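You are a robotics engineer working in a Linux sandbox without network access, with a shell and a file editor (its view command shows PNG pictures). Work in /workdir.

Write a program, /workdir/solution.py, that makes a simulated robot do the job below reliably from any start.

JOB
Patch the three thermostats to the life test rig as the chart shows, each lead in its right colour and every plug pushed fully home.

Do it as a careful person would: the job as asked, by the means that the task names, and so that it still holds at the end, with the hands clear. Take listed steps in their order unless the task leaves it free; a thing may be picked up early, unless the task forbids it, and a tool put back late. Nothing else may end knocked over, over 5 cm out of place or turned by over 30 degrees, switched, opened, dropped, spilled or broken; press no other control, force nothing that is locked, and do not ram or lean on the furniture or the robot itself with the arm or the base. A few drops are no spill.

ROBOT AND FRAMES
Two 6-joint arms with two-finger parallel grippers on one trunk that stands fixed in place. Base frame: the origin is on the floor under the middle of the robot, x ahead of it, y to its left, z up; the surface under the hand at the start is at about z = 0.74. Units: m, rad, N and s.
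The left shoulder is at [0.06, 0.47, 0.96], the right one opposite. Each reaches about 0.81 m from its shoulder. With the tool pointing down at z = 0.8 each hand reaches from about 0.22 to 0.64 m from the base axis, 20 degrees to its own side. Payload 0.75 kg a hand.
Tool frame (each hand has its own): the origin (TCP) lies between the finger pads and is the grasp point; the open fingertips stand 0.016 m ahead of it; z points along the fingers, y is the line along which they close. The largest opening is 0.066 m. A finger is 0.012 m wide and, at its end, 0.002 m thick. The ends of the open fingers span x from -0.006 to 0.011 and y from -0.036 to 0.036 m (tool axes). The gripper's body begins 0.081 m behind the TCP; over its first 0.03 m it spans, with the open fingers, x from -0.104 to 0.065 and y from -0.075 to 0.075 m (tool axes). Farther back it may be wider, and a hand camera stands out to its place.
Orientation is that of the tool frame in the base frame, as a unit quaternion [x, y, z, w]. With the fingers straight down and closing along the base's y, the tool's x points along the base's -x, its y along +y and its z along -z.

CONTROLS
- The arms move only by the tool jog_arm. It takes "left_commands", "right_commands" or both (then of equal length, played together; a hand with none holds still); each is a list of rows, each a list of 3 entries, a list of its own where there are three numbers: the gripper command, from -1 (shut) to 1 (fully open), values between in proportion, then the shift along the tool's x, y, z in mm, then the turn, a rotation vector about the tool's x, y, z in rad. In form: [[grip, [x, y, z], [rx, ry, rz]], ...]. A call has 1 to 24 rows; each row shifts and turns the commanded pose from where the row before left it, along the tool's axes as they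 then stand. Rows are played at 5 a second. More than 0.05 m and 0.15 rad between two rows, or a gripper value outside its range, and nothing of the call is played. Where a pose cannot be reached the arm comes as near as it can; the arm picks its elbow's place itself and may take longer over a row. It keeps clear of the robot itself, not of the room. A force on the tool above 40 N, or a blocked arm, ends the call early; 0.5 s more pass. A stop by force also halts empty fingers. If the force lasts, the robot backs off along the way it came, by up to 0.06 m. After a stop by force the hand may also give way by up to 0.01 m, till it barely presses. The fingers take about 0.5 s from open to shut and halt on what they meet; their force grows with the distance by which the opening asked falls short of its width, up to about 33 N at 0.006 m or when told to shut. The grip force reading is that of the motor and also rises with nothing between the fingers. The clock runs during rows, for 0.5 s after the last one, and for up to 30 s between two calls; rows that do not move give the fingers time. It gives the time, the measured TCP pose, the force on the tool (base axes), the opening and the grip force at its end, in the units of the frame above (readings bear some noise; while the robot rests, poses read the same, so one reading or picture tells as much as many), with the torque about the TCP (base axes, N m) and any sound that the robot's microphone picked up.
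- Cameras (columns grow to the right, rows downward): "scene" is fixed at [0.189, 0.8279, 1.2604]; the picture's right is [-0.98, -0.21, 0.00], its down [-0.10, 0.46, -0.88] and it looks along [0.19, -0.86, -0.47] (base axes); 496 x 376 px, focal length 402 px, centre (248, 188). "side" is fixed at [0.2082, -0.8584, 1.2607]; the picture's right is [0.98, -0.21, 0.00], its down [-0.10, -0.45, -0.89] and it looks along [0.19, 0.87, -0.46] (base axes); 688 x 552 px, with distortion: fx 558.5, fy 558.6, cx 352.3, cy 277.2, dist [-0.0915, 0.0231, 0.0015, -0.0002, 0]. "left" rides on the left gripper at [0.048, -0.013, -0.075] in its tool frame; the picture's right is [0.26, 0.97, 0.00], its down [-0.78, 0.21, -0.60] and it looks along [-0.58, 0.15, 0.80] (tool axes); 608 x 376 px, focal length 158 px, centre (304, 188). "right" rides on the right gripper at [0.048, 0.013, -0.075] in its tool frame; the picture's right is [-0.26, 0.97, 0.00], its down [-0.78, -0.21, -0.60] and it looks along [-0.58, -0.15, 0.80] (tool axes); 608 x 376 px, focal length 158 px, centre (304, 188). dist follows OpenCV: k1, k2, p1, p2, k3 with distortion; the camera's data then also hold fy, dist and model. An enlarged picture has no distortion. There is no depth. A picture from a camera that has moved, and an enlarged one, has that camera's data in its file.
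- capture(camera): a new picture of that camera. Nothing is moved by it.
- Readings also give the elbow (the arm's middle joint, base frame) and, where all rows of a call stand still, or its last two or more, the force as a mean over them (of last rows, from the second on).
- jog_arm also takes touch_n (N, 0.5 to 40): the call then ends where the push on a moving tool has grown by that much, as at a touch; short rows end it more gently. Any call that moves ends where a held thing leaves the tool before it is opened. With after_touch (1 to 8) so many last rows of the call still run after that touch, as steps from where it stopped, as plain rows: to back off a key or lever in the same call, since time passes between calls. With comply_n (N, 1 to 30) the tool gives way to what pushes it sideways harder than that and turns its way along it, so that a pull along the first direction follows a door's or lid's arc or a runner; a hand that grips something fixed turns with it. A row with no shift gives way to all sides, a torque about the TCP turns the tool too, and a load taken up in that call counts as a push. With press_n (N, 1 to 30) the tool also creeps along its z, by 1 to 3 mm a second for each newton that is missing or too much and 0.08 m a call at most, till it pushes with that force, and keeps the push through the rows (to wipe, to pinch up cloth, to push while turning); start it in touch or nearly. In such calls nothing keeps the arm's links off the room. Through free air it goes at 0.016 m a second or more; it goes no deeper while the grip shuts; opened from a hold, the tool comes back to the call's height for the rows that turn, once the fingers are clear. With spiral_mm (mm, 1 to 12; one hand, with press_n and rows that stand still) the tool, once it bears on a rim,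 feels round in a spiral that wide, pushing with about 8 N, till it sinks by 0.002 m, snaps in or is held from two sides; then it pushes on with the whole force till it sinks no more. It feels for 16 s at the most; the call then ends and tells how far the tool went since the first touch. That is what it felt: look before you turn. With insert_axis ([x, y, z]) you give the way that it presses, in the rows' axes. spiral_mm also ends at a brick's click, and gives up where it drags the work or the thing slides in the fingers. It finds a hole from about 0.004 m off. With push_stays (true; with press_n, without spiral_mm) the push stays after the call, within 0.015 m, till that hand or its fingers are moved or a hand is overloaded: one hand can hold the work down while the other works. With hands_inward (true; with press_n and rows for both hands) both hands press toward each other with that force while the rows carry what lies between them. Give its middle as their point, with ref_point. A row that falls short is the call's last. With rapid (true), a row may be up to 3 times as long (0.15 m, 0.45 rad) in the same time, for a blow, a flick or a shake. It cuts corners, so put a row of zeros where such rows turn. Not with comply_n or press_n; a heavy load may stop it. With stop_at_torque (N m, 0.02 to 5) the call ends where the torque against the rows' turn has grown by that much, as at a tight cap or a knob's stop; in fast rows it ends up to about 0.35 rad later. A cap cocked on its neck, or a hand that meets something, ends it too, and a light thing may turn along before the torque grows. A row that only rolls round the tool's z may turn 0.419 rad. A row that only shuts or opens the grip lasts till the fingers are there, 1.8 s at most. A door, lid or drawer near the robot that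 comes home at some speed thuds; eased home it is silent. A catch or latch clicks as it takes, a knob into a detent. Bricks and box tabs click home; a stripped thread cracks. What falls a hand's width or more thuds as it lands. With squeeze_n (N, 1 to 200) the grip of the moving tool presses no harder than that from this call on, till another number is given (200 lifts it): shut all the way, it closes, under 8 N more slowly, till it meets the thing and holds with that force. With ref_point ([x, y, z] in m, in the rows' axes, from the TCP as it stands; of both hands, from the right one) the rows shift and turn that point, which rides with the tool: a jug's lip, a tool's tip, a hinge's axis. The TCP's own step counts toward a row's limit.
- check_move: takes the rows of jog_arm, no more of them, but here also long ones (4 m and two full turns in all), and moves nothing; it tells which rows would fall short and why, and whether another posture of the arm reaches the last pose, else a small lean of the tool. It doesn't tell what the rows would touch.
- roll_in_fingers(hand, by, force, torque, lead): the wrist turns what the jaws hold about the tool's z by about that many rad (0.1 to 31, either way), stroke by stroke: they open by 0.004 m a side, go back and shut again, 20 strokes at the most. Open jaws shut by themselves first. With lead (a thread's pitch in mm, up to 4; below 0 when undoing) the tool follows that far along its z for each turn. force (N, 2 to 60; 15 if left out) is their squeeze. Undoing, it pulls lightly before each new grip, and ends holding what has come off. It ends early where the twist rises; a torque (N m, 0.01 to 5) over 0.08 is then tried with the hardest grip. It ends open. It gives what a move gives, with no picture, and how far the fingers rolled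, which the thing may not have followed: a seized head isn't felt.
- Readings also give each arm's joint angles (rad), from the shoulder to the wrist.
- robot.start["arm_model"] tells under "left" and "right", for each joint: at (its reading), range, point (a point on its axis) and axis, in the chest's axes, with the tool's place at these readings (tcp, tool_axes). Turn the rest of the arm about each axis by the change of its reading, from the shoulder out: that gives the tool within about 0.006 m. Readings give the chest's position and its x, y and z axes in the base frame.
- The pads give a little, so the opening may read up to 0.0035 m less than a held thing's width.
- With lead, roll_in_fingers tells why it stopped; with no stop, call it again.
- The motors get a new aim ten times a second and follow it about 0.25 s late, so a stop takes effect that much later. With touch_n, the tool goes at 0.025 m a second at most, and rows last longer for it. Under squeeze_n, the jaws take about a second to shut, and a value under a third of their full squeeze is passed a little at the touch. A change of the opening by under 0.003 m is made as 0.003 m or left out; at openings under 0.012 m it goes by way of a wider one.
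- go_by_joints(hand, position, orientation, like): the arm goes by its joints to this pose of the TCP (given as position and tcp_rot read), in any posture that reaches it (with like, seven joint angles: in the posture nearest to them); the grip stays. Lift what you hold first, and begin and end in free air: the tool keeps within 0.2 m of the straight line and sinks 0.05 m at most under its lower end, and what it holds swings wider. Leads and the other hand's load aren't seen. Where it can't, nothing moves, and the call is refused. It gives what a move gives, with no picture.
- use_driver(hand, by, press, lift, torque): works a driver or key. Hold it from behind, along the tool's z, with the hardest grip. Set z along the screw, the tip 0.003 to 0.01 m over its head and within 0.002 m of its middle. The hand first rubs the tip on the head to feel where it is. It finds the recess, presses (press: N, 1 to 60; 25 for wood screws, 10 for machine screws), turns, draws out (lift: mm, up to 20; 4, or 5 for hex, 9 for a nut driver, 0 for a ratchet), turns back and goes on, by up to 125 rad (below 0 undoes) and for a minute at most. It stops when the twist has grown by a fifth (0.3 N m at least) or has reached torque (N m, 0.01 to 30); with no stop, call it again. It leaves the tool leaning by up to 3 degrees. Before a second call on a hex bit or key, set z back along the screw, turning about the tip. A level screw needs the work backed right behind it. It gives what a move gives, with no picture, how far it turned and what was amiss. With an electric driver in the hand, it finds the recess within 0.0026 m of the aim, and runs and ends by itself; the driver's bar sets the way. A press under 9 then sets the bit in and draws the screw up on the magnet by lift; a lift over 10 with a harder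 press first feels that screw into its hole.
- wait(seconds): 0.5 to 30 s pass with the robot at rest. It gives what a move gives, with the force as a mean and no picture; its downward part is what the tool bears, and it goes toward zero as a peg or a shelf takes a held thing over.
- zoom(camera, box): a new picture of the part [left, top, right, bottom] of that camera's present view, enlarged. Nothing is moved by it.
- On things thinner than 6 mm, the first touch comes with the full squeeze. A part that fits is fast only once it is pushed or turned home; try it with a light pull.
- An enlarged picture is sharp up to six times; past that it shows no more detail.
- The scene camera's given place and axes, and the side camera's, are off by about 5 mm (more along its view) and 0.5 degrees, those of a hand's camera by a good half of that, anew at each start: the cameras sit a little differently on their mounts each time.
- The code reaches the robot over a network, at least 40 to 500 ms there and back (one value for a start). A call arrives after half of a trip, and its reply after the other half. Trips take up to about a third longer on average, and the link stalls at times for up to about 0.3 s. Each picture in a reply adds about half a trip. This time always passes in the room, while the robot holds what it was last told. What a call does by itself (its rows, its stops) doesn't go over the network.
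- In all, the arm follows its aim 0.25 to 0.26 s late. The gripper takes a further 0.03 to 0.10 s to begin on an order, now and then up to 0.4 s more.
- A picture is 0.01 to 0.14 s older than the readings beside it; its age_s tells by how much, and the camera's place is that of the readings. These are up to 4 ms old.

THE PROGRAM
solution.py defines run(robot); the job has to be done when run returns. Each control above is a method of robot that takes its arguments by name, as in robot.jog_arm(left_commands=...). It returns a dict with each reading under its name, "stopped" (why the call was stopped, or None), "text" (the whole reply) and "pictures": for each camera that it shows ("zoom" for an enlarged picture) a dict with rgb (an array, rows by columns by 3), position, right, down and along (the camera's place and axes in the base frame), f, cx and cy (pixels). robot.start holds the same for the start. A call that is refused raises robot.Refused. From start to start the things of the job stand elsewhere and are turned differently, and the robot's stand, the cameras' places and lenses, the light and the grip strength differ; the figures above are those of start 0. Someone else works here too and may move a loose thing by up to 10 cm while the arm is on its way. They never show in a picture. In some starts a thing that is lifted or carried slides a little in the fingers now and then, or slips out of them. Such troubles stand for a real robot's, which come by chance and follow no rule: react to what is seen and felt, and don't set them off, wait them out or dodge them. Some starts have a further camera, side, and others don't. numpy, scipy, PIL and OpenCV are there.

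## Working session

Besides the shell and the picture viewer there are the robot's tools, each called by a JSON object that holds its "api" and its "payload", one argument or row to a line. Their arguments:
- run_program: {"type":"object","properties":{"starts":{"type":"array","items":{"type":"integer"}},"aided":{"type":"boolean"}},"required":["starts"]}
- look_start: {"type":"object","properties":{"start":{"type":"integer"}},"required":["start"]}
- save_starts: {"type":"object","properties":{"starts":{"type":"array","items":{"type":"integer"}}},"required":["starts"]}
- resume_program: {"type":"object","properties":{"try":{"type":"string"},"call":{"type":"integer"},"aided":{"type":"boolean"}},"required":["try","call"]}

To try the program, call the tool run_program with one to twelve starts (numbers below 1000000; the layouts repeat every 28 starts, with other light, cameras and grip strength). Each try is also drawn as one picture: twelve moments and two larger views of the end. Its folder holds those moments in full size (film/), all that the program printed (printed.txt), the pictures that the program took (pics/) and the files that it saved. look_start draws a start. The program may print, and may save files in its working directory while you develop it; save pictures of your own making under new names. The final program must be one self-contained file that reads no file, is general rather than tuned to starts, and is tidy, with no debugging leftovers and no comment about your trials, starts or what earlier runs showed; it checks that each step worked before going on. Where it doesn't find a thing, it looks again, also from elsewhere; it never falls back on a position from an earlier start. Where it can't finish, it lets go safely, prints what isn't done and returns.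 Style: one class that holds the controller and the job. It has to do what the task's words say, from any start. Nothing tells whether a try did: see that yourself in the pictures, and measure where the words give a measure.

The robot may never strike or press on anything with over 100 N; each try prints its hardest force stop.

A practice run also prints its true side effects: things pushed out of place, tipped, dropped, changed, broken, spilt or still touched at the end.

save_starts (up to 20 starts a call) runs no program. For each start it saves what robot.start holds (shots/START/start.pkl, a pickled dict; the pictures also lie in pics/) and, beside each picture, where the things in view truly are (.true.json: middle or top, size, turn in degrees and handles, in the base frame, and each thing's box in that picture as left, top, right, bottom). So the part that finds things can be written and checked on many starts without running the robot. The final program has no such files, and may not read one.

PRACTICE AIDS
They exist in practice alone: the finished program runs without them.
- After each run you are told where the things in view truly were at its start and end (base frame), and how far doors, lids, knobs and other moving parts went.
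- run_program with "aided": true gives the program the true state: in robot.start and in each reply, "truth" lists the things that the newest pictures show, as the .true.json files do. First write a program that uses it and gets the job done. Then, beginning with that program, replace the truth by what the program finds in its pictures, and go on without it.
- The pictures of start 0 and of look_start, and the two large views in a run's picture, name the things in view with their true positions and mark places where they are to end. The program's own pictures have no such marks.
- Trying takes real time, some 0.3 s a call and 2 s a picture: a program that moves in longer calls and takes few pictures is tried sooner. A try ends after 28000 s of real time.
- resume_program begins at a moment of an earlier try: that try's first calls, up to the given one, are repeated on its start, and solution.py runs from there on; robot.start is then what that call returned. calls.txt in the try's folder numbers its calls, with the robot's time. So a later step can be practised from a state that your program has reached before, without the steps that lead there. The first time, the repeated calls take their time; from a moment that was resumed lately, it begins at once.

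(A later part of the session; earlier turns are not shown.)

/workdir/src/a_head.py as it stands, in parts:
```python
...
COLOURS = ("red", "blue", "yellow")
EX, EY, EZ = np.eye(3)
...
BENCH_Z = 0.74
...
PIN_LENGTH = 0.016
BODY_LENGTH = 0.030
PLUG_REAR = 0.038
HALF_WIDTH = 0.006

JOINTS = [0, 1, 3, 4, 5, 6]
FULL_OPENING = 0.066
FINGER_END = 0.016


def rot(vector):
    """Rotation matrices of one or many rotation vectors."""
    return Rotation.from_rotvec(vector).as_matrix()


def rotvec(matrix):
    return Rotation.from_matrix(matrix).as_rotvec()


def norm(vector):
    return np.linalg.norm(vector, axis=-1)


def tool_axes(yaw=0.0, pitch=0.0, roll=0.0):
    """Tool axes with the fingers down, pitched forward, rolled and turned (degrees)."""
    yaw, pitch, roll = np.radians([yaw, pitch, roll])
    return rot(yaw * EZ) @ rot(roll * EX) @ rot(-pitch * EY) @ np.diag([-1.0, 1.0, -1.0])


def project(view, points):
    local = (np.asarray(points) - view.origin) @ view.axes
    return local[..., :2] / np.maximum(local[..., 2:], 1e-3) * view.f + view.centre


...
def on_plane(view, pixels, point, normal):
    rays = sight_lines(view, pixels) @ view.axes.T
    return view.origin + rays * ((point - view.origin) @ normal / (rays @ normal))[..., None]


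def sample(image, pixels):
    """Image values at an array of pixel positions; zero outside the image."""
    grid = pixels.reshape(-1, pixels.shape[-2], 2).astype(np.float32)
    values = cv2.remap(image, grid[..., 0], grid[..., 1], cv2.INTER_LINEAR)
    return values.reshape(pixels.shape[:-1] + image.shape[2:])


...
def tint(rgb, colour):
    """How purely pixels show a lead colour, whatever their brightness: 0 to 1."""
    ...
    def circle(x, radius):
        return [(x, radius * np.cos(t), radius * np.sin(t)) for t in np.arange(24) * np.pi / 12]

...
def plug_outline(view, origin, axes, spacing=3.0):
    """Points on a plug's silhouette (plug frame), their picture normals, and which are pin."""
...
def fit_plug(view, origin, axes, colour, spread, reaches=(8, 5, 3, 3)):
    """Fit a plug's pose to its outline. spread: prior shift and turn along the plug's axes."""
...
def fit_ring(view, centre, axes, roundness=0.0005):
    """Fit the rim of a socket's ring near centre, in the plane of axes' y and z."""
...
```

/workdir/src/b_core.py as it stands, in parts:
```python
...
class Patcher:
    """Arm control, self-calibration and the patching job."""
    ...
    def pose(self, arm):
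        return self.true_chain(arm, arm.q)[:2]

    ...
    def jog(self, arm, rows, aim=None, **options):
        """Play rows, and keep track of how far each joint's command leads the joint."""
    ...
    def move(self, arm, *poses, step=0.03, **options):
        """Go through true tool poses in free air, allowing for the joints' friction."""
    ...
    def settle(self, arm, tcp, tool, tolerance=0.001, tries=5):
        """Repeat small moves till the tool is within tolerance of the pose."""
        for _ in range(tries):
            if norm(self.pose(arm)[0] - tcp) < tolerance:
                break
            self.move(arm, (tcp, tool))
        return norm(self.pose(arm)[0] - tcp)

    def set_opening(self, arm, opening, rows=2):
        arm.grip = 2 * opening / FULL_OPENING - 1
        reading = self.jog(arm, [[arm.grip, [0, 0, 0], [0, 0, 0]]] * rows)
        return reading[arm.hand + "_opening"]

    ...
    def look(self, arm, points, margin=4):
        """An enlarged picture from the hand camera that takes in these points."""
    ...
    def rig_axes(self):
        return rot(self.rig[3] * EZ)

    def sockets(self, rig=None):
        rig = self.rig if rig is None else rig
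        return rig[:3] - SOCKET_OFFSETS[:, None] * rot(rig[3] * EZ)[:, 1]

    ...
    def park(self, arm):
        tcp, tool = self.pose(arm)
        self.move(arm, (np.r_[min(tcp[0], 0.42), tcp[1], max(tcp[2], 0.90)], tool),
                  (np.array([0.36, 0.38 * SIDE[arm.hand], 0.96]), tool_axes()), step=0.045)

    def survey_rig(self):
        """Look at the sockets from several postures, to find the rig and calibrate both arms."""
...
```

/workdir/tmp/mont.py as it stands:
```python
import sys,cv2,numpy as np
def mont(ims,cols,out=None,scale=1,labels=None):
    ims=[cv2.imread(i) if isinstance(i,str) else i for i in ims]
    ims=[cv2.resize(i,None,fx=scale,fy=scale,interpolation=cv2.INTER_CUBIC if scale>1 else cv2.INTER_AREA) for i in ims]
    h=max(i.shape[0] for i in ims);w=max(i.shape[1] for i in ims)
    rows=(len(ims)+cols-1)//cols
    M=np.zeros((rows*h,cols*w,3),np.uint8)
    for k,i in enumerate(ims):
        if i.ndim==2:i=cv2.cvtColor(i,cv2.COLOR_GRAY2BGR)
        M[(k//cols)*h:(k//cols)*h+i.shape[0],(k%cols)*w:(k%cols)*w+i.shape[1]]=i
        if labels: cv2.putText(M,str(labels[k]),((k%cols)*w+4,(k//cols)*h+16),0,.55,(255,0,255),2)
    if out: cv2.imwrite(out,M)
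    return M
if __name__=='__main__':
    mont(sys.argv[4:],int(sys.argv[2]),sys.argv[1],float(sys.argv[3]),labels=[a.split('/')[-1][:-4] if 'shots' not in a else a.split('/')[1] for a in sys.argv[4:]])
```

View /workdir/tmp/a.png

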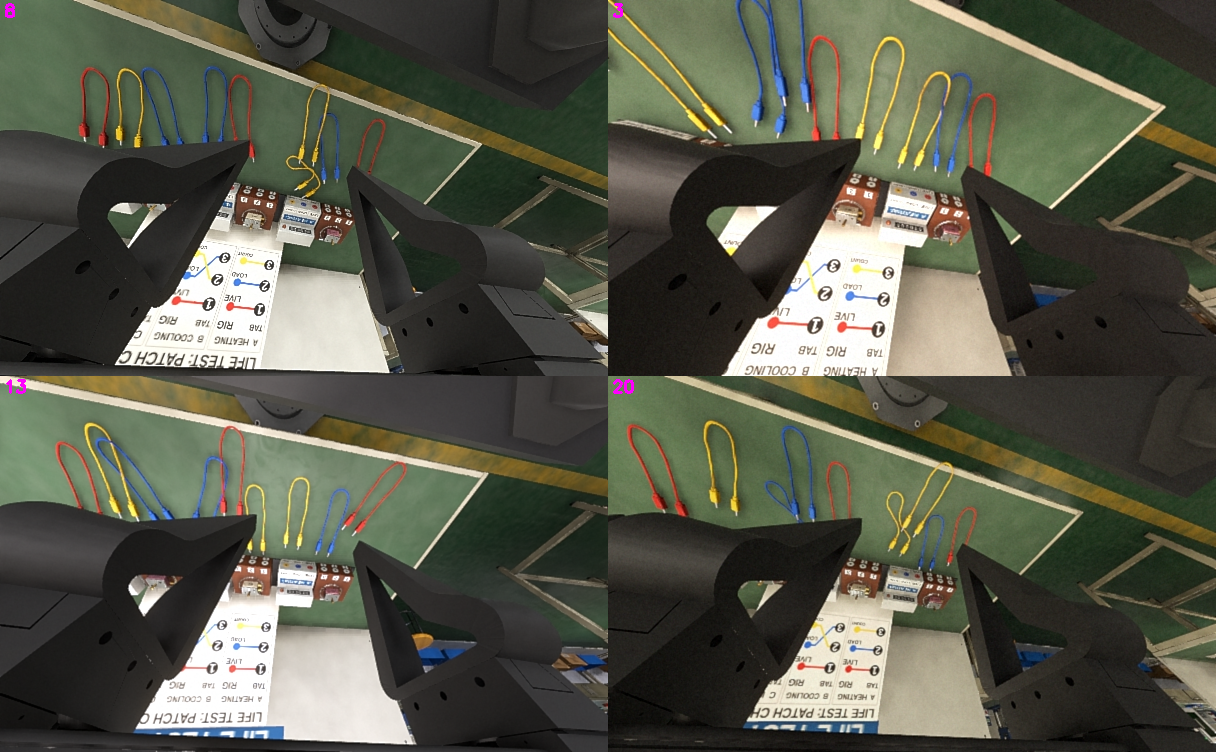

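```bash
cd /workdir; cat > src/a2_table.py <<'E'


def top_view(views, low, high, cell):
    """Views from one viewpoint, merged into one that looks straight down on the bench."""
    origin = np.mean([view.origin for view in views], 0)
    xs, ys = np.arange(low[0], high[0], cell), np.arange(low[1], high[1], cell)
    grid = np.stack(np.meshgrid(xs, ys, [LYING_Z], indexing="ij"), -1)[:, :, 0]
    total, weights = np.zeros(grid.shape, np.float32), np.zeros(grid.shape[:2], np.float32)
    for view in views:
        pixels = project(view, grid)
        size = np.array(view.image.shape[1::-1])
        weight = np.clip(np.minimum(pixels - 1, size - 2 - pixels).min(-1), 0, 60) ** 2
        if len(views) > 1:
            rays = (grid - view.origin) @ view.axes @ view.arm.mount_axes.T
            weight *= np.clip((rays[..., 0] / np.abs(rays[..., 2]) + FINGER_SLOPE) / 0.1, 0, 1) ** 2
        total += sample(view.image, pixels) * weight[..., None]
        weights += weight
    return Record(image=total / np.maximum(weights, 1e-6)[..., None], seen=weights > 0, origin=origin, cell=cell,
                  axes=np.array([EY, EX, -EZ]).T, f=(origin[2] - LYING_Z) / cell,
                  centre=(origin[1::-1] - [ys[0], xs[0]]) / cell)


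def plug_guesses(top, colour):
    """Middles and headings of the patches in a top view that are shaped like a plug's body."""
    cell = 0.0015
    shrink = top.cell / cell
    patch = cv2.resize((tint(top.image, colour) > 0.45).astype(np.float32), None, fx=shrink, fy=shrink,
                       interpolation=cv2.INTER_AREA)
    x, y = np.mgrid[-18:19, -18:19] * cell
    headings, scores = np.arange(18) * np.pi / 18, []
    for heading in headings:
        along = np.abs(x * np.cos(heading) + y * np.sin(heading))
        across = np.abs(y * np.cos(heading) - x * np.sin(heading))
        body = (along < BODY_LENGTH / 2) & (across < HALF_WIDTH)
        around = (along < BODY_LENGTH / 2 + 0.006) & (across < HALF_WIDTH + 0.006) & ~body
        scores.append(cv2.filter2D(patch, -1, body / body.sum() - 0.5 * around / around.sum()))
    best, which = np.max(scores, 0), np.argmax(scores, 0)
    peaks = np.argwhere((best > 0.55) & (best == cv2.dilate(best, np.ones((7, 7)))))
    return [(on_plane(top, (peak[::-1] + 0.5) / shrink - 0.5, LYING_Z * EZ, EZ), headings[which[tuple(peak)]])
            for peak in peaks[np.argsort(-best[tuple(peaks.T)])][:30]]


def find_plugs(top, colour, view=None):
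    """The plugs of one colour that lie on the bench, best fit first."""
    fits = []
    for middle, heading in plug_guesses(top, colour):
        for axes in rot(np.outer([heading, heading + np.pi], EZ)):
            fit = fit_plug(view or top, middle + axes[:, 0] * (BODY_LENGTH / 2 + 0.001), axes, colour, LYING_SPREAD)
            if fit and fit.body_share > 0.4:
                fits.append(fit)
    plugs = []
    for fit in sorted(fits, key=lambda fit: -fit.body_share - 0.5 * fit.pin_share):
        if all(norm(body_middle(fit) - body_middle(other)) > 0.0105 for other in plugs):
            plugs.append(fit)
    return plugs


def body_middle(plug):
    return plug.origin - plug.axes[:, 0] * BODY_LENGTH / 2
E
python3 - <<'E'
s=open('/workdir/src/a_head.py').read()
s=s.replace('''HALF_WIDTH = 0.006
''','''HALF_WIDTH = 0.006
LYING_Z = BENCH_Z + HALF_WIDTH
LYING_SPREAD = (0.004, 0.004, 0.001, 0.05, 0.04, 0.2)
''').replace('''FINGER_END = 0.016
''','''FINGER_END = 0.016
# Seen from the hand camera, the fingers begin this far forward of the tool's axis.
FINGER_SLOPE = 0.40
''')
open('/workdir/src/a_head.py','w').write(s)
E
cat > src/dev.py <<'E'


import pickle, time, sys, os
np.set_printoptions(precision=2, suppress=True, linewidth=200, floatmode='fixed')
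class Spy:
    """dev only: counts calls"""
    def __init__(s, robot, n=0): s.r = robot; s.n = n; s.start = robot.start; s.Refused = robot.Refused; s.last = robot.start
    def __getattr__(s, k):
        f = getattr(s.r, k)
        def g(**kw):
            s.n += 1; s.last = f(**kw); return s.last
        return g
def checkpoint(P, name):
    d = {k: v for k, v in P.__dict__.items() if k != 'robot'}
    pickle.dump((P.robot.n, d), open(f'cp_{name}.pkl', 'wb')); print('checkpoint', name, 'call', P.robot.n)
def restore(robot, path):
    n, d = pickle.load(open(path, 'rb')); P = Patcher.__new__(Patcher); P.__dict__.update(d); P.robot = Spy(robot, n); return P
def slim(v):
    d = dict(v.__dict__); d['image'] = v.image.round().astype(np.uint8)
    if 'arm' in d: d['arm'] = Record(hand=v.arm.hand, mount=v.arm.mount, mount_axes=v.arm.mount_axes, errors=v.arm.errors.copy())
    return Record(**d)
def draw(v, plugs=(), rings=(), name=None, axes=np.eye(3)):
    im = np.ascontiguousarray(np.clip(v.image, 0, 255).astype(np.uint8)[..., ::-1])
    for p in plugs:
        if p is None: continue
        pts = plug_outline(v, p.origin, p.axes, 5)[0]
        if len(pts):
            for u in project(v, pts @ p.axes.T + p.origin): cv2.circle(im, tuple(int(x) for x in u.round()), 0, (255, 255, 0), 1)
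    for r in rings:
        if r is None: continue
        t = np.linspace(0, 6.3, 40)
        for u in project(v, r.centre + r.radius * (np.cos(t)[:, None] * axes[:, 1] + np.sin(t)[:, None] * axes[:, 2])):
            cv2.circle(im, tuple(int(x) for x in u.round()), 1, (0, 255, 0), -1)
    if name: cv2.imwrite(name, im)
    return im
E
cat > src/x3.py <<'E'

def F(P,arm): return np.array(P.reading[arm.hand+'_ft_force'])
def overview(P,arm,y):
    views=[]; eye=np.array([.30,y,1.04])
    for pitch in (-5,24):
        tool=tool_axes(0,pitch); P.move(arm,(eye-tool@arm.mount,tool),step=.045); P.set_opening(arm,FULL_OPENING,rows=1)
        pts=[eye+.3*np.array([np.tan(np.radians(pitch+a)),dy,-1]) for a in (-12,21) for dy in (-.8,.8)]
        views.append(P.look(arm,pts))
    return views,top_view(views,(.18,y-.28),(.63,y+.28),.0008)
def plug_pts(o,A,pad=.004):
    return np.array([[x,y,z] for x in (PIN_LENGTH+pad,-PLUG_REAR-pad) for y in (-.006-pad,.006+pad) for z in (-.006,.006)])@A.T+o
def run(robot):
    robot=Spy(robot); P=Patcher(robot); t0=time.time()
    print('miss',P.survey_rig()*1e3,len(P.ring_sightings),P.rig*1e3,time.time()-t0)
    log=[]
    for hand,ys in (('right',(-.28,-.05)),('left',(.05,.28))):
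        arm=P.arms[hand]
        for y in ys:
            views,top=overview(P,arm,y); t0=time.time()
            plugs=[p for c in COLOURS for p in find_plugs(top,c)]
            draw(top,plugs,name=f'top_{y}.png'); log.append((y,[slim(v) for v in views],robot.last.get('truth')))
            print(y,len(plugs),time.time()-t0)
        if hand=='right': P.park(arm)
    pickle.dump(log,open('tops.pkl','wb'))
    P.plugs=plugs; checkpoint(P,'a')
    plug=max([p for p in plugs if p.colour=='red' and p.origin[0]<P.rig[0]-.03],key=lambda p:p.origin[1])
    def grasp_pose(plug,lift):
        yaw=np.degrees(np.arctan2(plug.axes[1,0],plug.axes[0,0])); tool=tool_axes(yaw,20)
        g=plug.origin-plug.axes[:,0]*.018; g[2]=LYING_Z
        return g-tool[:,2]*.011+lift*EZ,tool
    P.move(arm,grasp_pose(plug,.06),grasp_pose(plug,.03)); P.set_opening(arm,.034)
    for k,lift in enumerate((.03,.012)):
        print('settle',P.settle(arm,*grasp_pose(plug,lift))*1e3)
        v=P.look(arm,plug_pts(plug.origin,plug.axes,.008))
        fit=fit_plug(v,plug.origin,plug.axes,plug.colour,(.004,.004,.003,.05,.04,.2),reaches=(20,12,8,5,3,3))
        print('near',(fit.origin-plug.origin)*1e3,fit.origin*1e3,np.degrees(rotvec(fit.axes)),fit.body_share,fit.pin_share); draw(v,[fit],name=f'near{k}.png'); plug=fit
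    for lift in (.004,.002,0,-.002):
        P.move(arm,grasp_pose(plug,lift)); print('down',lift,(P.pose(arm)[0]-grasp_pose(plug,0)[0])*1e3,F(P,arm))
    print('open',P.set_opening(arm,0,rows=4),P.reading[arm.hand+'_finger_force'],F(P,arm))
    tcp,tool=P.pose(arm); o=(plug.origin-tcp)@tool; A=tool.T@plug.axes
    print('expected',o*1e3,np.degrees(rotvec(tool_axes(0,20)@A)))
    P.move(arm,(tcp+.04*EZ,tool))
    def in_hand(o,A,extra=(),name='h',spread=(.003,.003,.003,.1,.1,.1),reaches=(16,10,6,4,3,3)):
        tcp,tool=P.pose(arm); v=P.look(arm,np.vstack([plug_pts(tcp+tool@o,tool@A),*extra])); tcp,tool=P.pose(arm)
        fit=fit_plug(v,tcp+tool@o,tool@A,plug.colour,spread,reaches); o=(fit.origin-tcp)@tool; A=tool.T@fit.axes
        print(name,'in hand',o*1e3,np.degrees(rotvec(tool_axes(0,20)@A)),'%.2f %.2f'%(fit.body_share,fit.pin_share)); LOG.append((name,slim(v),tcp,tool,o,A))
        return v,fit,o,A
    LOG=[]
    v,fit,o,A=in_hand(o,A); draw(v,[fit],name='hand.png')
    S=P.sockets()[0]; RA=P.rig_axes()
    def target(S,gap):
        tool=RA@A.T; return S-RA[:,0]*(gap+PIN_LENGTH)-tool@o,tool
    t,R=target(S,.03); P.move(arm,(t+.02*EZ,R),target(S,.02))
    for k,gap in enumerate((.015,.008,.003,.003)):
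        print('settle',P.settle(arm,*target(S,gap),tolerance=.0007)*1e3)
        v,fit,o,A=in_hand(o,A,[S+[0,dy,dz] for dy in (-.012,.012) for dz in (-.012,.012)],f's{k}',(.001,.001,.001,.03,.03,.03),(6,4,3))
        ring=fit_ring(v,S,RA); draw(v,[fit],[ring],f's{k}.png',RA)
        if ring: print(' ring',(ring.centre-P.sockets()[0])*1e3,ring.radius*1e3,ring.share,ring.lopsided); S=ring.centre
        print(' tip',(fit.origin+fit.axes[:,0]*PIN_LENGTH-S)*1e3,np.degrees(rotvec(fit.axes)))
    P.x=(S,o,A,plug); checkpoint(P,'b')
    for k in range(14):
        d=RA[:,0]@P.pose(arm)[1]*2.
        r=P.jog(arm,[[-1,d.tolist(),[0,0,0]]]); tcp,tool=P.pose(arm)
        print(k,'shoulder',(tcp+tool@o-S)*1e3,np.degrees(rotvec(tool@A)),F(P,arm),r['stopped'],[l for l in r['text'].split('\n') if 'sound' in l.lower() or 'click' in l.lower()])
        if k%2: v,fit,o2,A2=in_hand(o,A,[S+[0,dy,dz] for dy in (-.012,.012) for dz in (-.012,.012)],f'p{k}',(.001,.001,.001,.03,.03,.03),(6,4,3)); draw(v,[fit],[fit_ring(v,S,RA)],f'p{k}.png',RA)
        if r['stopped']: break
    print(r['text'])
    pickle.dump(LOG,open('log.pkl','wb'))
    P.set_opening(arm,.03,rows=3); tcp,tool=P.pose(arm); print('released',(tcp+tool@o-S)*1e3)
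    P.move(arm,(tcp-.02*tool[:,2],tool)); v=P.look(arm,plug_pts(S,RA,.01)); fit=fit_plug(v,S,RA,plug.colour,(.005,.002,.002,.1,.05,.05),(16,10,6,4,3)); draw(v,[fit],name='after.png'); print('after',(fit.origin-S)*1e3,np.degrees(rotvec(fit.axes)))
    P.park(arm)
E
cat src/a_head.py src/a2_table.py src/b_core.py src/dev.py src/x3.py > solution.py; python3 -c "import solution"
```

```text
(no output)
```

{"api": "run_program", "payload": {
  "starts": [0,8,13],
  "aided": true
}}

```text
start 0: the program crashed; ended at 99 s after 102 calls; force stops 1, the hardest at 41 N; side effects: lt red plug0a is still touched; picture: runs/009_start0/film.png
truly, at the start (base frame, m): red test lead middle [0.367, 0.401, 0.743]; red test plug middle [0.465, 0.383, 0.746], turned -111.0 degrees; red test plug middle [0.452, 0.348, 0.746], turned -111.0 degrees; blue test lead middle [0.304, 0.297, 0.743]; blue test plug middle [0.402, 0.276, 0.746], turned -113.0 degrees; blue test plug middle [0.387, 0.241, 0.746], turned -113.0 degrees; yellow test lead middle [0.381, 0.224, 0.743]; yellow test plug middle [0.478, 0.238, 0.746], turned -123.0 degrees; yellow test plug middle [0.457, 0.206, 0.746], turned -123.0 degrees; red test lead middle [0.358, 0.03, 0.743]; red test plug middle [0.456, 0.009, 0.746], turned -113.0 degrees; red test plug middle [0.441, -0.026, 0.746], turned -113.0 degrees; blue test lead middle [0.306, -0.079, 0.743]; blue test plug middle [0.406, -0.068, 0.746], turned -95.0 degrees; blue test plug middle [0.403, -0.106, 0.746], turned -95.0 degrees; yellow test lead middle [0.368, 0.139, 0.743]
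truly, at the end (base frame, m): red test lead middle [0.376, 0.347, 0.75]; red test plug middle [0.479, 0.353, 0.774], turned -90.0 degrees; red test plug middle [0.463, 0.346, 0.746], turned -73.0 degrees; blue test lead middle [0.304, 0.297, 0.743]; blue test plug middle [0.402, 0.276, 0.746], turned -113.0 degrees; blue test plug middle [0.387, 0.241, 0.746], turned -113.0 degrees; yellow test lead middle [0.381, 0.224, 0.743]; yellow test plug middle [0.478, 0.238, 0.746], turned -123.0 degrees; yellow test plug middle [0.457, 0.206, 0.746], turned -123.0 degrees; red test lead middle [0.358, 0.03, 0.743]; red test plug middle [0.456, 0.009, 0.746], turned -113.0 degrees; red test plug middle [0.441, -0.026, 0.746], turned -113.0 degrees; blue test lead middle [0.306, -0.079, 0.743]; blue test plug middle [0.406, -0.068, 0.746], turned -95.0 degrees; blue test plug middle [0.403, -0.106, 0.746], turned -95.0 degrees; yellow test lead middle [0.368, 0.139, 0.743]
miss 0.05134054582362199 101 [522.72   3.20 777.48   4.98] 42.87087607383728
-0.28 11 0.9328286647796631
-0.05 11 1.5196723937988281
0.05 15 1.590785264968872
0.28 11 0.935938835144043
checkpoint a call 76
settle 0.31421583606636394
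near [-0.10 -0.57  2.16] [481.78 381.93 748.04] [ -0.13  -0.76 -20.89] 0.9459459459459459 0.7407407407407407
settle 0.772766490509909
near [ 0.11  0.32 -0.19] [481.89 382.25 747.85] [  1.17  -0.66 -20.55] 0.9078947368421053 0.6521739130434783
down 0.004 [0.24 0.56 5.09] [ 1.80 -0.30  3.90]
down 0.002 [-0.25  0.55  3.57] [-9.60  4.20  8.70]
down 0 [0.05 0.94 3.46] [-14.80   4.20  19.60]
down -0.002 [0.25 0.91 3.26] [-19.10   7.00  32.10]
open 0.022 0.1 [ 3.30 -2.30 -1.10]
expected [-13.61  -5.68  18.17] [ 1.06  0.53 -0.83]
h in hand [-16.92  -7.99  18.66] [1.76 0.85 0.86] 0.08 0.52
settle 0.641761323158729
s0 in hand [-17.38  -7.76  18.33] [ 1.80  1.18 -0.05] 0.01 0.37
 ring [-0.00  0.14  0.43] 9.190820750345182 0.375 0.7844621974350239
 tip [-14.06  -0.03  -0.82] [ 0.09  0.67 -0.77]
settle 0.6428253394408611
Traceback (most recent call last):
  File "solution.py", line 657, in run
    v,fit,o,A=in_hand(o,A,[S+[0,dy,dz] for dy in (-.012,.012) for dz in (-.012,.012)],f's{k}',(.001,.001,.001,.03,.03,.03),(6,4,3))
              ~~~~~~~^^^^^^^^^^^^^^^^^^^^^^^^^^^^^^^^^^^^^^^^^^^^^^^^^^^^^^^^^^^^^^^^^^^^^^^^^^^^^^^^^^^^^^^^^^^^^^^^^^^^^^^^^^^^^^
  File "solution.py", line 646, in in_hand
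    fit=fit_plug(v,tcp+tool@o,tool@A,plug.colour,spread,reaches); o=(fit.origin-tcp)@tool; A=tool.T@fit.axes
                                                                     ^^^^^^^^^^
AttributeError: 'NoneType' object has no attribute 'origin'

start 8: the program ran to its end; ended at 140 s after 145 calls; force stops 1, the hardest at 40 N; side effects: none; picture: runs/009_start8/film.png
truly, at the start (base frame, m): red test lead middle [0.351, 0.362, 0.743]; red test plug middle [0.443, 0.403, 0.746], turned -77.0 degrees; red test plug middle [0.452, 0.366, 0.746], turned -77.0 degrees; blue test lead middle [0.371, 0.253, 0.743]; blue test plug middle [0.455, 0.31, 0.746], turned -67.0 degrees; blue test plug middle [0.469, 0.275, 0.746], turned -66.0 degrees; yellow test lead middle [0.326, 0.2, 0.744]; yellow test plug middle [0.422, 0.231, 0.746], turned -81.0 degrees; yellow test plug middle [0.425, 0.193, 0.746], turned -84.0 degrees; red test lead middle [0.361, 0.029, 0.743]; red test plug middle [0.458, 0.067, 0.746], turned -73.0 degrees; red test plug middle [0.456, 0.029, 0.746], turned -74.0 degrees; blue test lead middle [0.364, -0.027, 0.743]; blue test plug middle [0.462, -0.012, 0.746], turned -91.0 degrees; blue test plug middle [0.463, -0.05, 0.746], turned -93.0 degrees; yellow test lead middle [0.469, 0.219, 0.744]
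truly, at the end (base frame, m): red test lead middle [0.44, 0.411, 0.753]; red test plug middle [0.55, 0.394, 0.777], turned -90.0 degrees; red test plug middle [0.488, 0.332, 0.746], turned -125.0 degrees; blue test lead middle [0.371, 0.253, 0.743]; blue test plug middle [0.455, 0.31, 0.746], turned -67.0 degrees; blue test plug middle [0.469, 0.275, 0.746], turned -66.0 degrees; yellow test lead middle [0.326, 0.2, 0.744]; yellow test plug middle [0.422, 0.231, 0.746], turned -81.0 degrees; yellow test plug middle [0.425, 0.193, 0.746], turned -84.0 degrees; red test lead middle [0.361, 0.029, 0.743]; red test plug middle [0.458, 0.067, 0.746], turned -73.0 degrees; red test plug middle [0.456, 0.029, 0.746], turned -74.0 degrees; blue test lead middle [0.364, -0.027, 0.743]; blue test plug middle [0.462, -0.012, 0.746], turned -91.0 degrees; blue test plug middle [0.463, -0.05, 0.746], turned -93.0 degrees; yellow test lead middle [0.469, 0.219, 0.744]
int b call 120
0 shoulder [-16.58  -0.12   3.52] [-0.08 -0.08  0.33] [-7.50  0.60  2.20] None []
1 shoulder [-16.09   0.15   4.32] [-0.09 -0.08  0.32] [-9.60  2.50  1.90] None []
p1 in hand [-15.66  -0.42  18.62] [ 0.07 -1.50  0.49] 0.60 0.24
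2 shoulder [-16.03   0.31   3.97] [-0.00  0.40  0.44] [-13.70   2.20   3.60] None []
3 shoulder [-15.77   0.05   2.32] [0.07 0.86 0.67] [-16.50   0.80   4.60] None []
p3 in hand [-15.52  -0.48  18.49] [ 0.54 -1.31  0.43] 0.64 0.08
4 shoulder [-15.03  -0.32   0.54] [0.09 1.10 0.56] [-12.80   2.10   1.40] None []
5 shoulder [-12.69  -0.74  -0.21] [-0.03  0.99  0.53] [-12.20   1.40  -0.40] None []
p5 in hand [-15.42  -0.45  18.45] [ 0.68 -1.02  0.54] 0.67 0.13
6 shoulder [-11.50  -0.74  -0.12] [0.09 0.99 0.43] [-14.10   2.00   0.00] None []
7 shoulder [-9.54 -0.65 -0.15] [0.06 1.10 0.53] [-15.40   2.30   1.60] None []
p7 in hand [-15.40  -0.56  18.38] [ 0.51 -1.05  0.35] 0.60 0.08
8 shoulder [-7.80 -0.92 -0.31] [0.05 1.33 0.52] [-15.40   2.00   2.30] None []
9 shoulder [-7.00 -0.92 -0.81] [0.04 1.33 0.52] [-17.70   2.40   2.00] None []
p9 in hand [-15.46  -0.42  18.44] [ 0.40 -1.19  0.63] 0.62 0.08
10 shoulder [-6.82 -0.87 -1.02] [0.15 1.69 0.52] [-23.70   3.20   6.40] None []
11 shoulder [-6.82 -0.86 -1.12] [0.14 2.03 0.51] [-24.80   2.90   5.80] None []
p11 in hand [-15.48  -0.45  18.19] [ 0.58 -1.91  0.57] 0.61 0.12
12 shoulder [-4.75 -0.76 -1.45] [0.11 2.15 0.61] [-23.70   2.80   6.90] None []
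13 shoulder [-4.05 -0.96 -1.65] [0.10 2.15 0.60] [-26.60   2.60   8.00] None []
p13 in hand [-15.29  -0.51  17.46] [ 1.01 -2.68  0.63] 0.64 0.12
t: 135.2
left_position: [0.5409, 0.3897, 0.7906]
left_tcp_rot: [0.038, 0.987, 0.009, 0.154]
left_ft_force: [-26.6, 2.6, 8.0]
left_moment: [0.0, -0.27, 0.03]
left_opening: 0.0109
left_finger_force: 33.1
left_joint angles: [0.19, 0.552, 0.0, 1.765, -0.126, 0.529, 0.211]
left_elbow: [0.2639, 0.431, 1.1839]
right_position: [0.3616, -0.3801, 0.9586]
right_tcp_rot: [0.001, 1.0, 0.019, 0.005]
right_ft_force: [-0.6, -0.2, -0.1]
right_moment: [-0.02, 0.04, -0.04]
right_opening: 0.0661
right_finger_force: 0.1
right_joint angles: [0.269, -0.096, 0.0, 2.03, 0.037, 1.19, 0.255]
right_elbow: [0.0889, -0.462, 1.264]
left joints allow a turn about the tool's z of: [3.142, -2.793]
chest position: [-0.0004, 0.0002, 0.9602]
chest axes: [[1.0, 0.0, 0.0005], [0.0, 1.0, 0.0], [-0.0005, 0.0, 1.0]]
stops so far: 1, the hardest at 40 N
released [ 9.31 -2.05  6.21]
after [-4.94 -1.39  0.12] [-0.57  2.36  0.34]

start 13: the program crashed; ended at 179 s after 132 calls; force stops 1, the hardest at 48 N; side effects: none; picture: runs/009_start13/film.png
truly, at the start (base frame, m): red test lead middle [0.284, 0.312, 0.743]; red test plug middle [0.382, 0.293, 0.746], turned -112.0 degrees; red test plug middle [0.368, 0.258, 0.746], turned -112.0 degrees; blue test lead middle [0.362, 0.219, 0.743]; blue test plug middle [0.461, 0.233, 0.746], turned -93.0 degrees; blue test plug middle [0.459, 0.195, 0.746], turned -93.0 degrees; yellow test lead middle [0.35, 0.119, 0.743]; yellow test plug middle [0.448, 0.136, 0.746], turned -91.0 degrees; yellow test plug middle [0.448, 0.098, 0.746], turned -91.0 degrees; red test lead middle [0.284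, -0.032, 0.743]; red test plug middle [0.384, -0.024, 0.746], turned -96.0 degrees; red test plug middle [0.379, -0.061, 0.746], turned -96.0 degrees; blue test lead middle [0.338, -0.081, 0.744]; blue test plug middle [0.436, -0.103, 0.746], turned -114.0 degrees; blue test plug middle [0.421, -0.138, 0.746], turned -114.0 degrees; yellow test lead middle [0.381, 0.014, 0.743]
truly, at the end (base frame, m): red test lead middle [0.383, 0.357, 0.743]; red test plug middle [0.477, 0.292, 0.746], turned -133.0 degrees; red test plug middle [0.374, 0.251, 0.746], turned -166.0 degrees; blue test lead middle [0.362, 0.218, 0.743]; blue test plug middle [0.461, 0.233, 0.746], turned -93.0 degrees; blue test plug middle [0.459, 0.195, 0.746], turned -93.0 degrees; yellow test lead middle [0.35, 0.119, 0.743]; yellow test plug middle [0.448, 0.136, 0.746], turned -91.0 degrees; yellow test plug middle [0.448, 0.098, 0.746], turned -91.0 degrees; red test lead middle [0.284, -0.032, 0.743]; red test plug middle [0.384, -0.024, 0.746], turned -96.0 degrees; red test plug middle [0.379, -0.061, 0.746], turned -96.0 degrees; blue test lead middle [0.338, -0.081, 0.744]; blue test plug middle [0.436, -0.103, 0.746], turned -114.0 degrees; blue test plug middle [0.421, -0.138, 0.746], turned -114.0 degrees; yellow test lead middle [0.381, 0.014, 0.743]
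15  -0.09  -5.68] [ 0.94  1.36 -0.32] [-13.60   4.10   3.60] None []
p7 in hand [-16.29   0.88  19.80] [ 3.20 -1.73  1.30] 0.66 0.04
8 shoulder [-14.20  -0.71  -7.06] [ 1.08  1.59 -0.53] [-15.60   3.80   4.70] None []
9 shoulder [-13.87  -0.73  -8.40] [ 1.20  1.95 -0.52] [-17.60   4.50   5.30] None []
p9 in hand [-16.16   0.87  19.78] [ 3.00 -1.47  1.32] 0.67 0.09
10 shoulder [-13.92  -0.79  -8.79] [ 1.33  2.17 -0.62] [-19.40   5.90   5.70] None []
11 shoulder [-13.98  -1.17  -9.89] [ 1.33  2.41 -0.63] [-22.10   5.90   7.30] None []
p11 in hand [-16.19   0.88  19.89] [ 2.55 -1.47  1.34] 0.65 0.19
12 shoulder [-13.93  -1.24 -10.57] [ 1.46  2.64 -0.73] [-22.40   5.20   7.50] None []
13 shoulder [-14.10  -1.59 -11.70] [ 1.59  2.98 -0.83] [-24.40   5.30   5.60] None []
p13 in hand [-16.24   0.83  19.83] [ 3.28 -1.67  1.27] 0.71 0.43
t: 174.1
left_position: [0.4785, 0.2966, 0.7796]
left_tcp_rot: [-0.05, 0.99, -0.029, 0.126]
left_ft_force: [-24.4, 5.3, 5.6]
left_moment: [-0.13, -0.26, 0.01]
left_opening: 0.0109
left_finger_force: 29.0
left_joint angles: [0.419, 0.511, 0.0, 1.881, -0.127, 0.499, 0.623]
left_elbow: [0.2421, 0.3889, 1.192]
right_position: [0.3607, -0.3795, 0.9577]
right_tcp_rot: [0.004, 1.0, 0.014, 0.005]
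right_ft_force: [-0.5, -0.1, -0.7]
right_moment: [0.0, -0.01, 0.02]
right_opening: 0.0661
right_finger_force: 0.1
right_joint angles: [0.278, -0.098, 0.0, 2.033, 0.026, 1.189, 0.276]
right_elbow: [0.0891, -0.462, 1.264]
left joints allow a turn about the tool's z of: [3.665, -2.443]
chest position: [-0.0002, -0.0, 0.96]
chest axes: [[1.0, 0.0, 0.0004], [0.0, 1.0, 0.0], [-0.0004, 0.0, 1.0]]
stops so far: 1, the hardest at 48 N
released [ 2.97  3.46 -4.59]
Traceback (most recent call last):
  File "solution.py", line 671, in run
    P.move(arm,(tcp-.02*tool[:,2],tool)); v=P.look(arm,plug_pts(S,RA,.01)); fit=fit_plug(v,S,RA,plug.colour,(.005,.002,.002,.1,.05,.05),(16,10,6,4,3)); draw(v,[fit],name='after.png'); print('after',(fit.origin-S)*1e3,np.degrees(rotvec(fit.axes)))
                                                                                                                                                                                                       ^^^^^^^^^^
AttributeError: 'NoneType' object has no attribute 'origin'
```

```bash
cd /workdir; head -32 runs/009_start8/printed.txt; head -42 runs/009_start13/printed.txt; python3 tmp/mont.py tmp/a.png 3 .8 runs/009_start8/{near0,near1,hand,s0,s2,s3,p1,p5,p9,p13,after}.png runs/009_start13/s3.png
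```

```text
miss 0.10291242079934931 103 [563.53  48.44 778.02   0.58] 45.97091817855835
-0.28 8 0.6556837558746338
-0.05 11 0.9336977005004883
0.05 14 1.273880958557129
0.28 13 0.8325207233428955
checkpoint a call 76
settle 1.984467904744693
near [-1.69 -0.93  2.47] [451.86 403.74 748.42] [ 0.48 -0.68 13.02] 0.9411764705882353 0.8214285714285714
settle 0.9905837369358771
near [ 0.37  0.50 -0.18] [452.22 404.25 748.24] [ 3.61 -0.73 13.34] 0.8355263157894737 0.9166666666666666
down 0.004 [1.35 0.08 5.60] [ 1.20 -0.50  3.60]
down 0.002 [-0.60  0.53  3.11] [-2.60 -0.10  7.00]
down 0 [0.23 0.14 3.11] [-12.70   0.60  19.40]
down -0.002 [ 0.35 -0.05  2.86] [-17.70  -0.10  29.60]
open 0.0308 0.0 [ 1.30 -1.00  0.70]
expected [-15.16   2.56  18.21] [ 3.49 -0.37  0.36]
h in hand [-15.67  -1.02  18.73] [ 0.69 -1.30 -0.94] 0.67 0.64
settle 1.26311582296246
s0 in hand [-15.74  -0.51  18.75] [ 0.52 -1.65  0.15] 0.65 0.35
 ring [-0.00  1.03  0.43] 8.486127232291352 0.5416666666666666 0.5487267528586266
 tip [-13.54   0.60   0.51] [-0.09 -0.72  1.20]
settle 2.168487992468622
s1 in hand [-15.66  -0.51  18.58] [ 0.38 -1.53  0.24] 0.63 0.35
 ring [-0.00  0.48  0.11] 8.888683916305089 0.6111111111111112 0.4342949006771219
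 tip [-7.91  2.62 -0.83] [0.22 0.19 0.22]
settle 2.4652999121112735
s2 in hand [-15.60  -0.47  18.63] [ 0.48 -1.36  0.38] 0.63 0.25
 ring [-0.00  1.32  1.81] 7.792114256495567 0.5138888888888888 0.5059266904937015
 tip [ 0.13 -0.17  0.18] [ 0.13 -0.54  0.39]
settle 1.1312691834529596
s3 in hand [-15.56  -0.45  18.50] [ 0.52 -1.29  0.46] 0.61 0.30
 ring [-0.00  1.53  0.94] 8.061995582322638 0.5555555555555556 0.5092884158489349
miss 0.12484388164887636 96 [513.93 -48.08 777.69   2.10] 56.17532420158386
-0.28 11 0.7543871402740479
-0.05 15 1.348738431930542
0.05 13 0.8909623622894287
0.28 8 0.6419031620025635
checkpoint a call 76
settle 1.3545307232323611
near [-0.14 -1.07  1.45] [391.47 290.37 747.44] [  0.25  -1.11 -21.52] 0.912751677852349 0.6785714285714286
settle 0.9147446948679645
near [ 0.55 -0.06 -0.52] [392.02 290.31 746.92] [ -0.74  -1.32 -21.71] 0.9084967320261438 0.6
down 0.004 [-0.64  0.70  4.18] [-4.80  3.80  5.70]
down 0.002 [-0.22  0.35  3.10] [-9.00  5.10 11.10]
down 0 [0.07 0.35 2.99] [-12.90   5.90  19.40]
down -0.002 [-0.14  0.28  3.21] [-2.60  1.50  7.10]
open 0.0109 28.8 [-1.00 -1.30 -0.10]
expected [-15.99   0.11  19.55] [-0.86 -0.95  0.34]
h in hand [-16.57   0.59  20.45] [ 4.28 -1.67  0.56] 0.61 0.37
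settle 0.16744553903672454
s0 in hand [-16.53   0.73  20.15] [ 3.38 -1.96  0.80] 0.63 0.35
 ring [-0.00  0.86  0.19] 8.384492164814175 0.5833333333333334 0.5000805461971162
 tip [-14.71  -0.51   0.57] [-1.35 -0.00  0.82]
settle 0.6467036443333839
s1 in hand [-16.60   0.82  20.18] [ 2.72 -2.20  0.94] 0.60 0.25
 ring [ 0.00 -0.11 -0.03] 8.959478347947375 0.5694444444444444 0.4948890366382926
 tip [-7.28  2.26  0.65] [-0.70 -0.28  0.18]
settle 0.4765009117182177
s2 in hand [-16.42   0.92  20.02] [ 2.51 -1.85  1.26] 0.66 0.08
 ring [-0.00  0.36 -0.09] 8.65953346631356 0.625 0.42378900023818583
 tip [-2.95 -0.16  0.53] [-0.38  0.55  0.98]
settle 0.4574714058891179
s3 in hand [-16.40   0.93  20.00] [ 2.91 -1.75  1.26] 0.64 0.04
 ring [-0.00  0.72 -0.48] 8.550454158292784 0.5 0.45100407814503185
 tip [-2.91  0.13  0.16] [ 0.62  0.28 -0.14]
checkpoint b call 108
0 shoulder [-19.41  -0.16  -1.05] [ 0.69  0.32 -0.23] [-2.10  1.50  3.20] None []
1 shoulder [-20.08  -0.06  -2.94] [ 0.68  0.55 -0.24] [-5.90  2.50  3.70] None []
p1 in hand [-16.34   0.86  19.91] [ 3.43 -1.69  1.19] 0.66 0.00
2 shoulder [-20.19   0.01  -4.38] [ 0.77  0.67 -0.12] [-9.00  3.20  1.70] None []
3 shoulder [-18.22   0.41  -3.94] [ 0.79  0.78 -0.22] [-9.00  2.10  1.60] None []
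p3 in hand [-16.33   0.85  19.83] [ 3.13 -1.76  1.20] 0.66 0.04
4 shoulder [-16.03  -0.31  -3.74] [ 0.69  0.78 -0.24] [-8.90  2.30  2.00] None []
5 shoulder [-14.11   0.13  -3.84] [ 0.81  0.78 -0.21] [-9.60  3.50  2.50] None []
```

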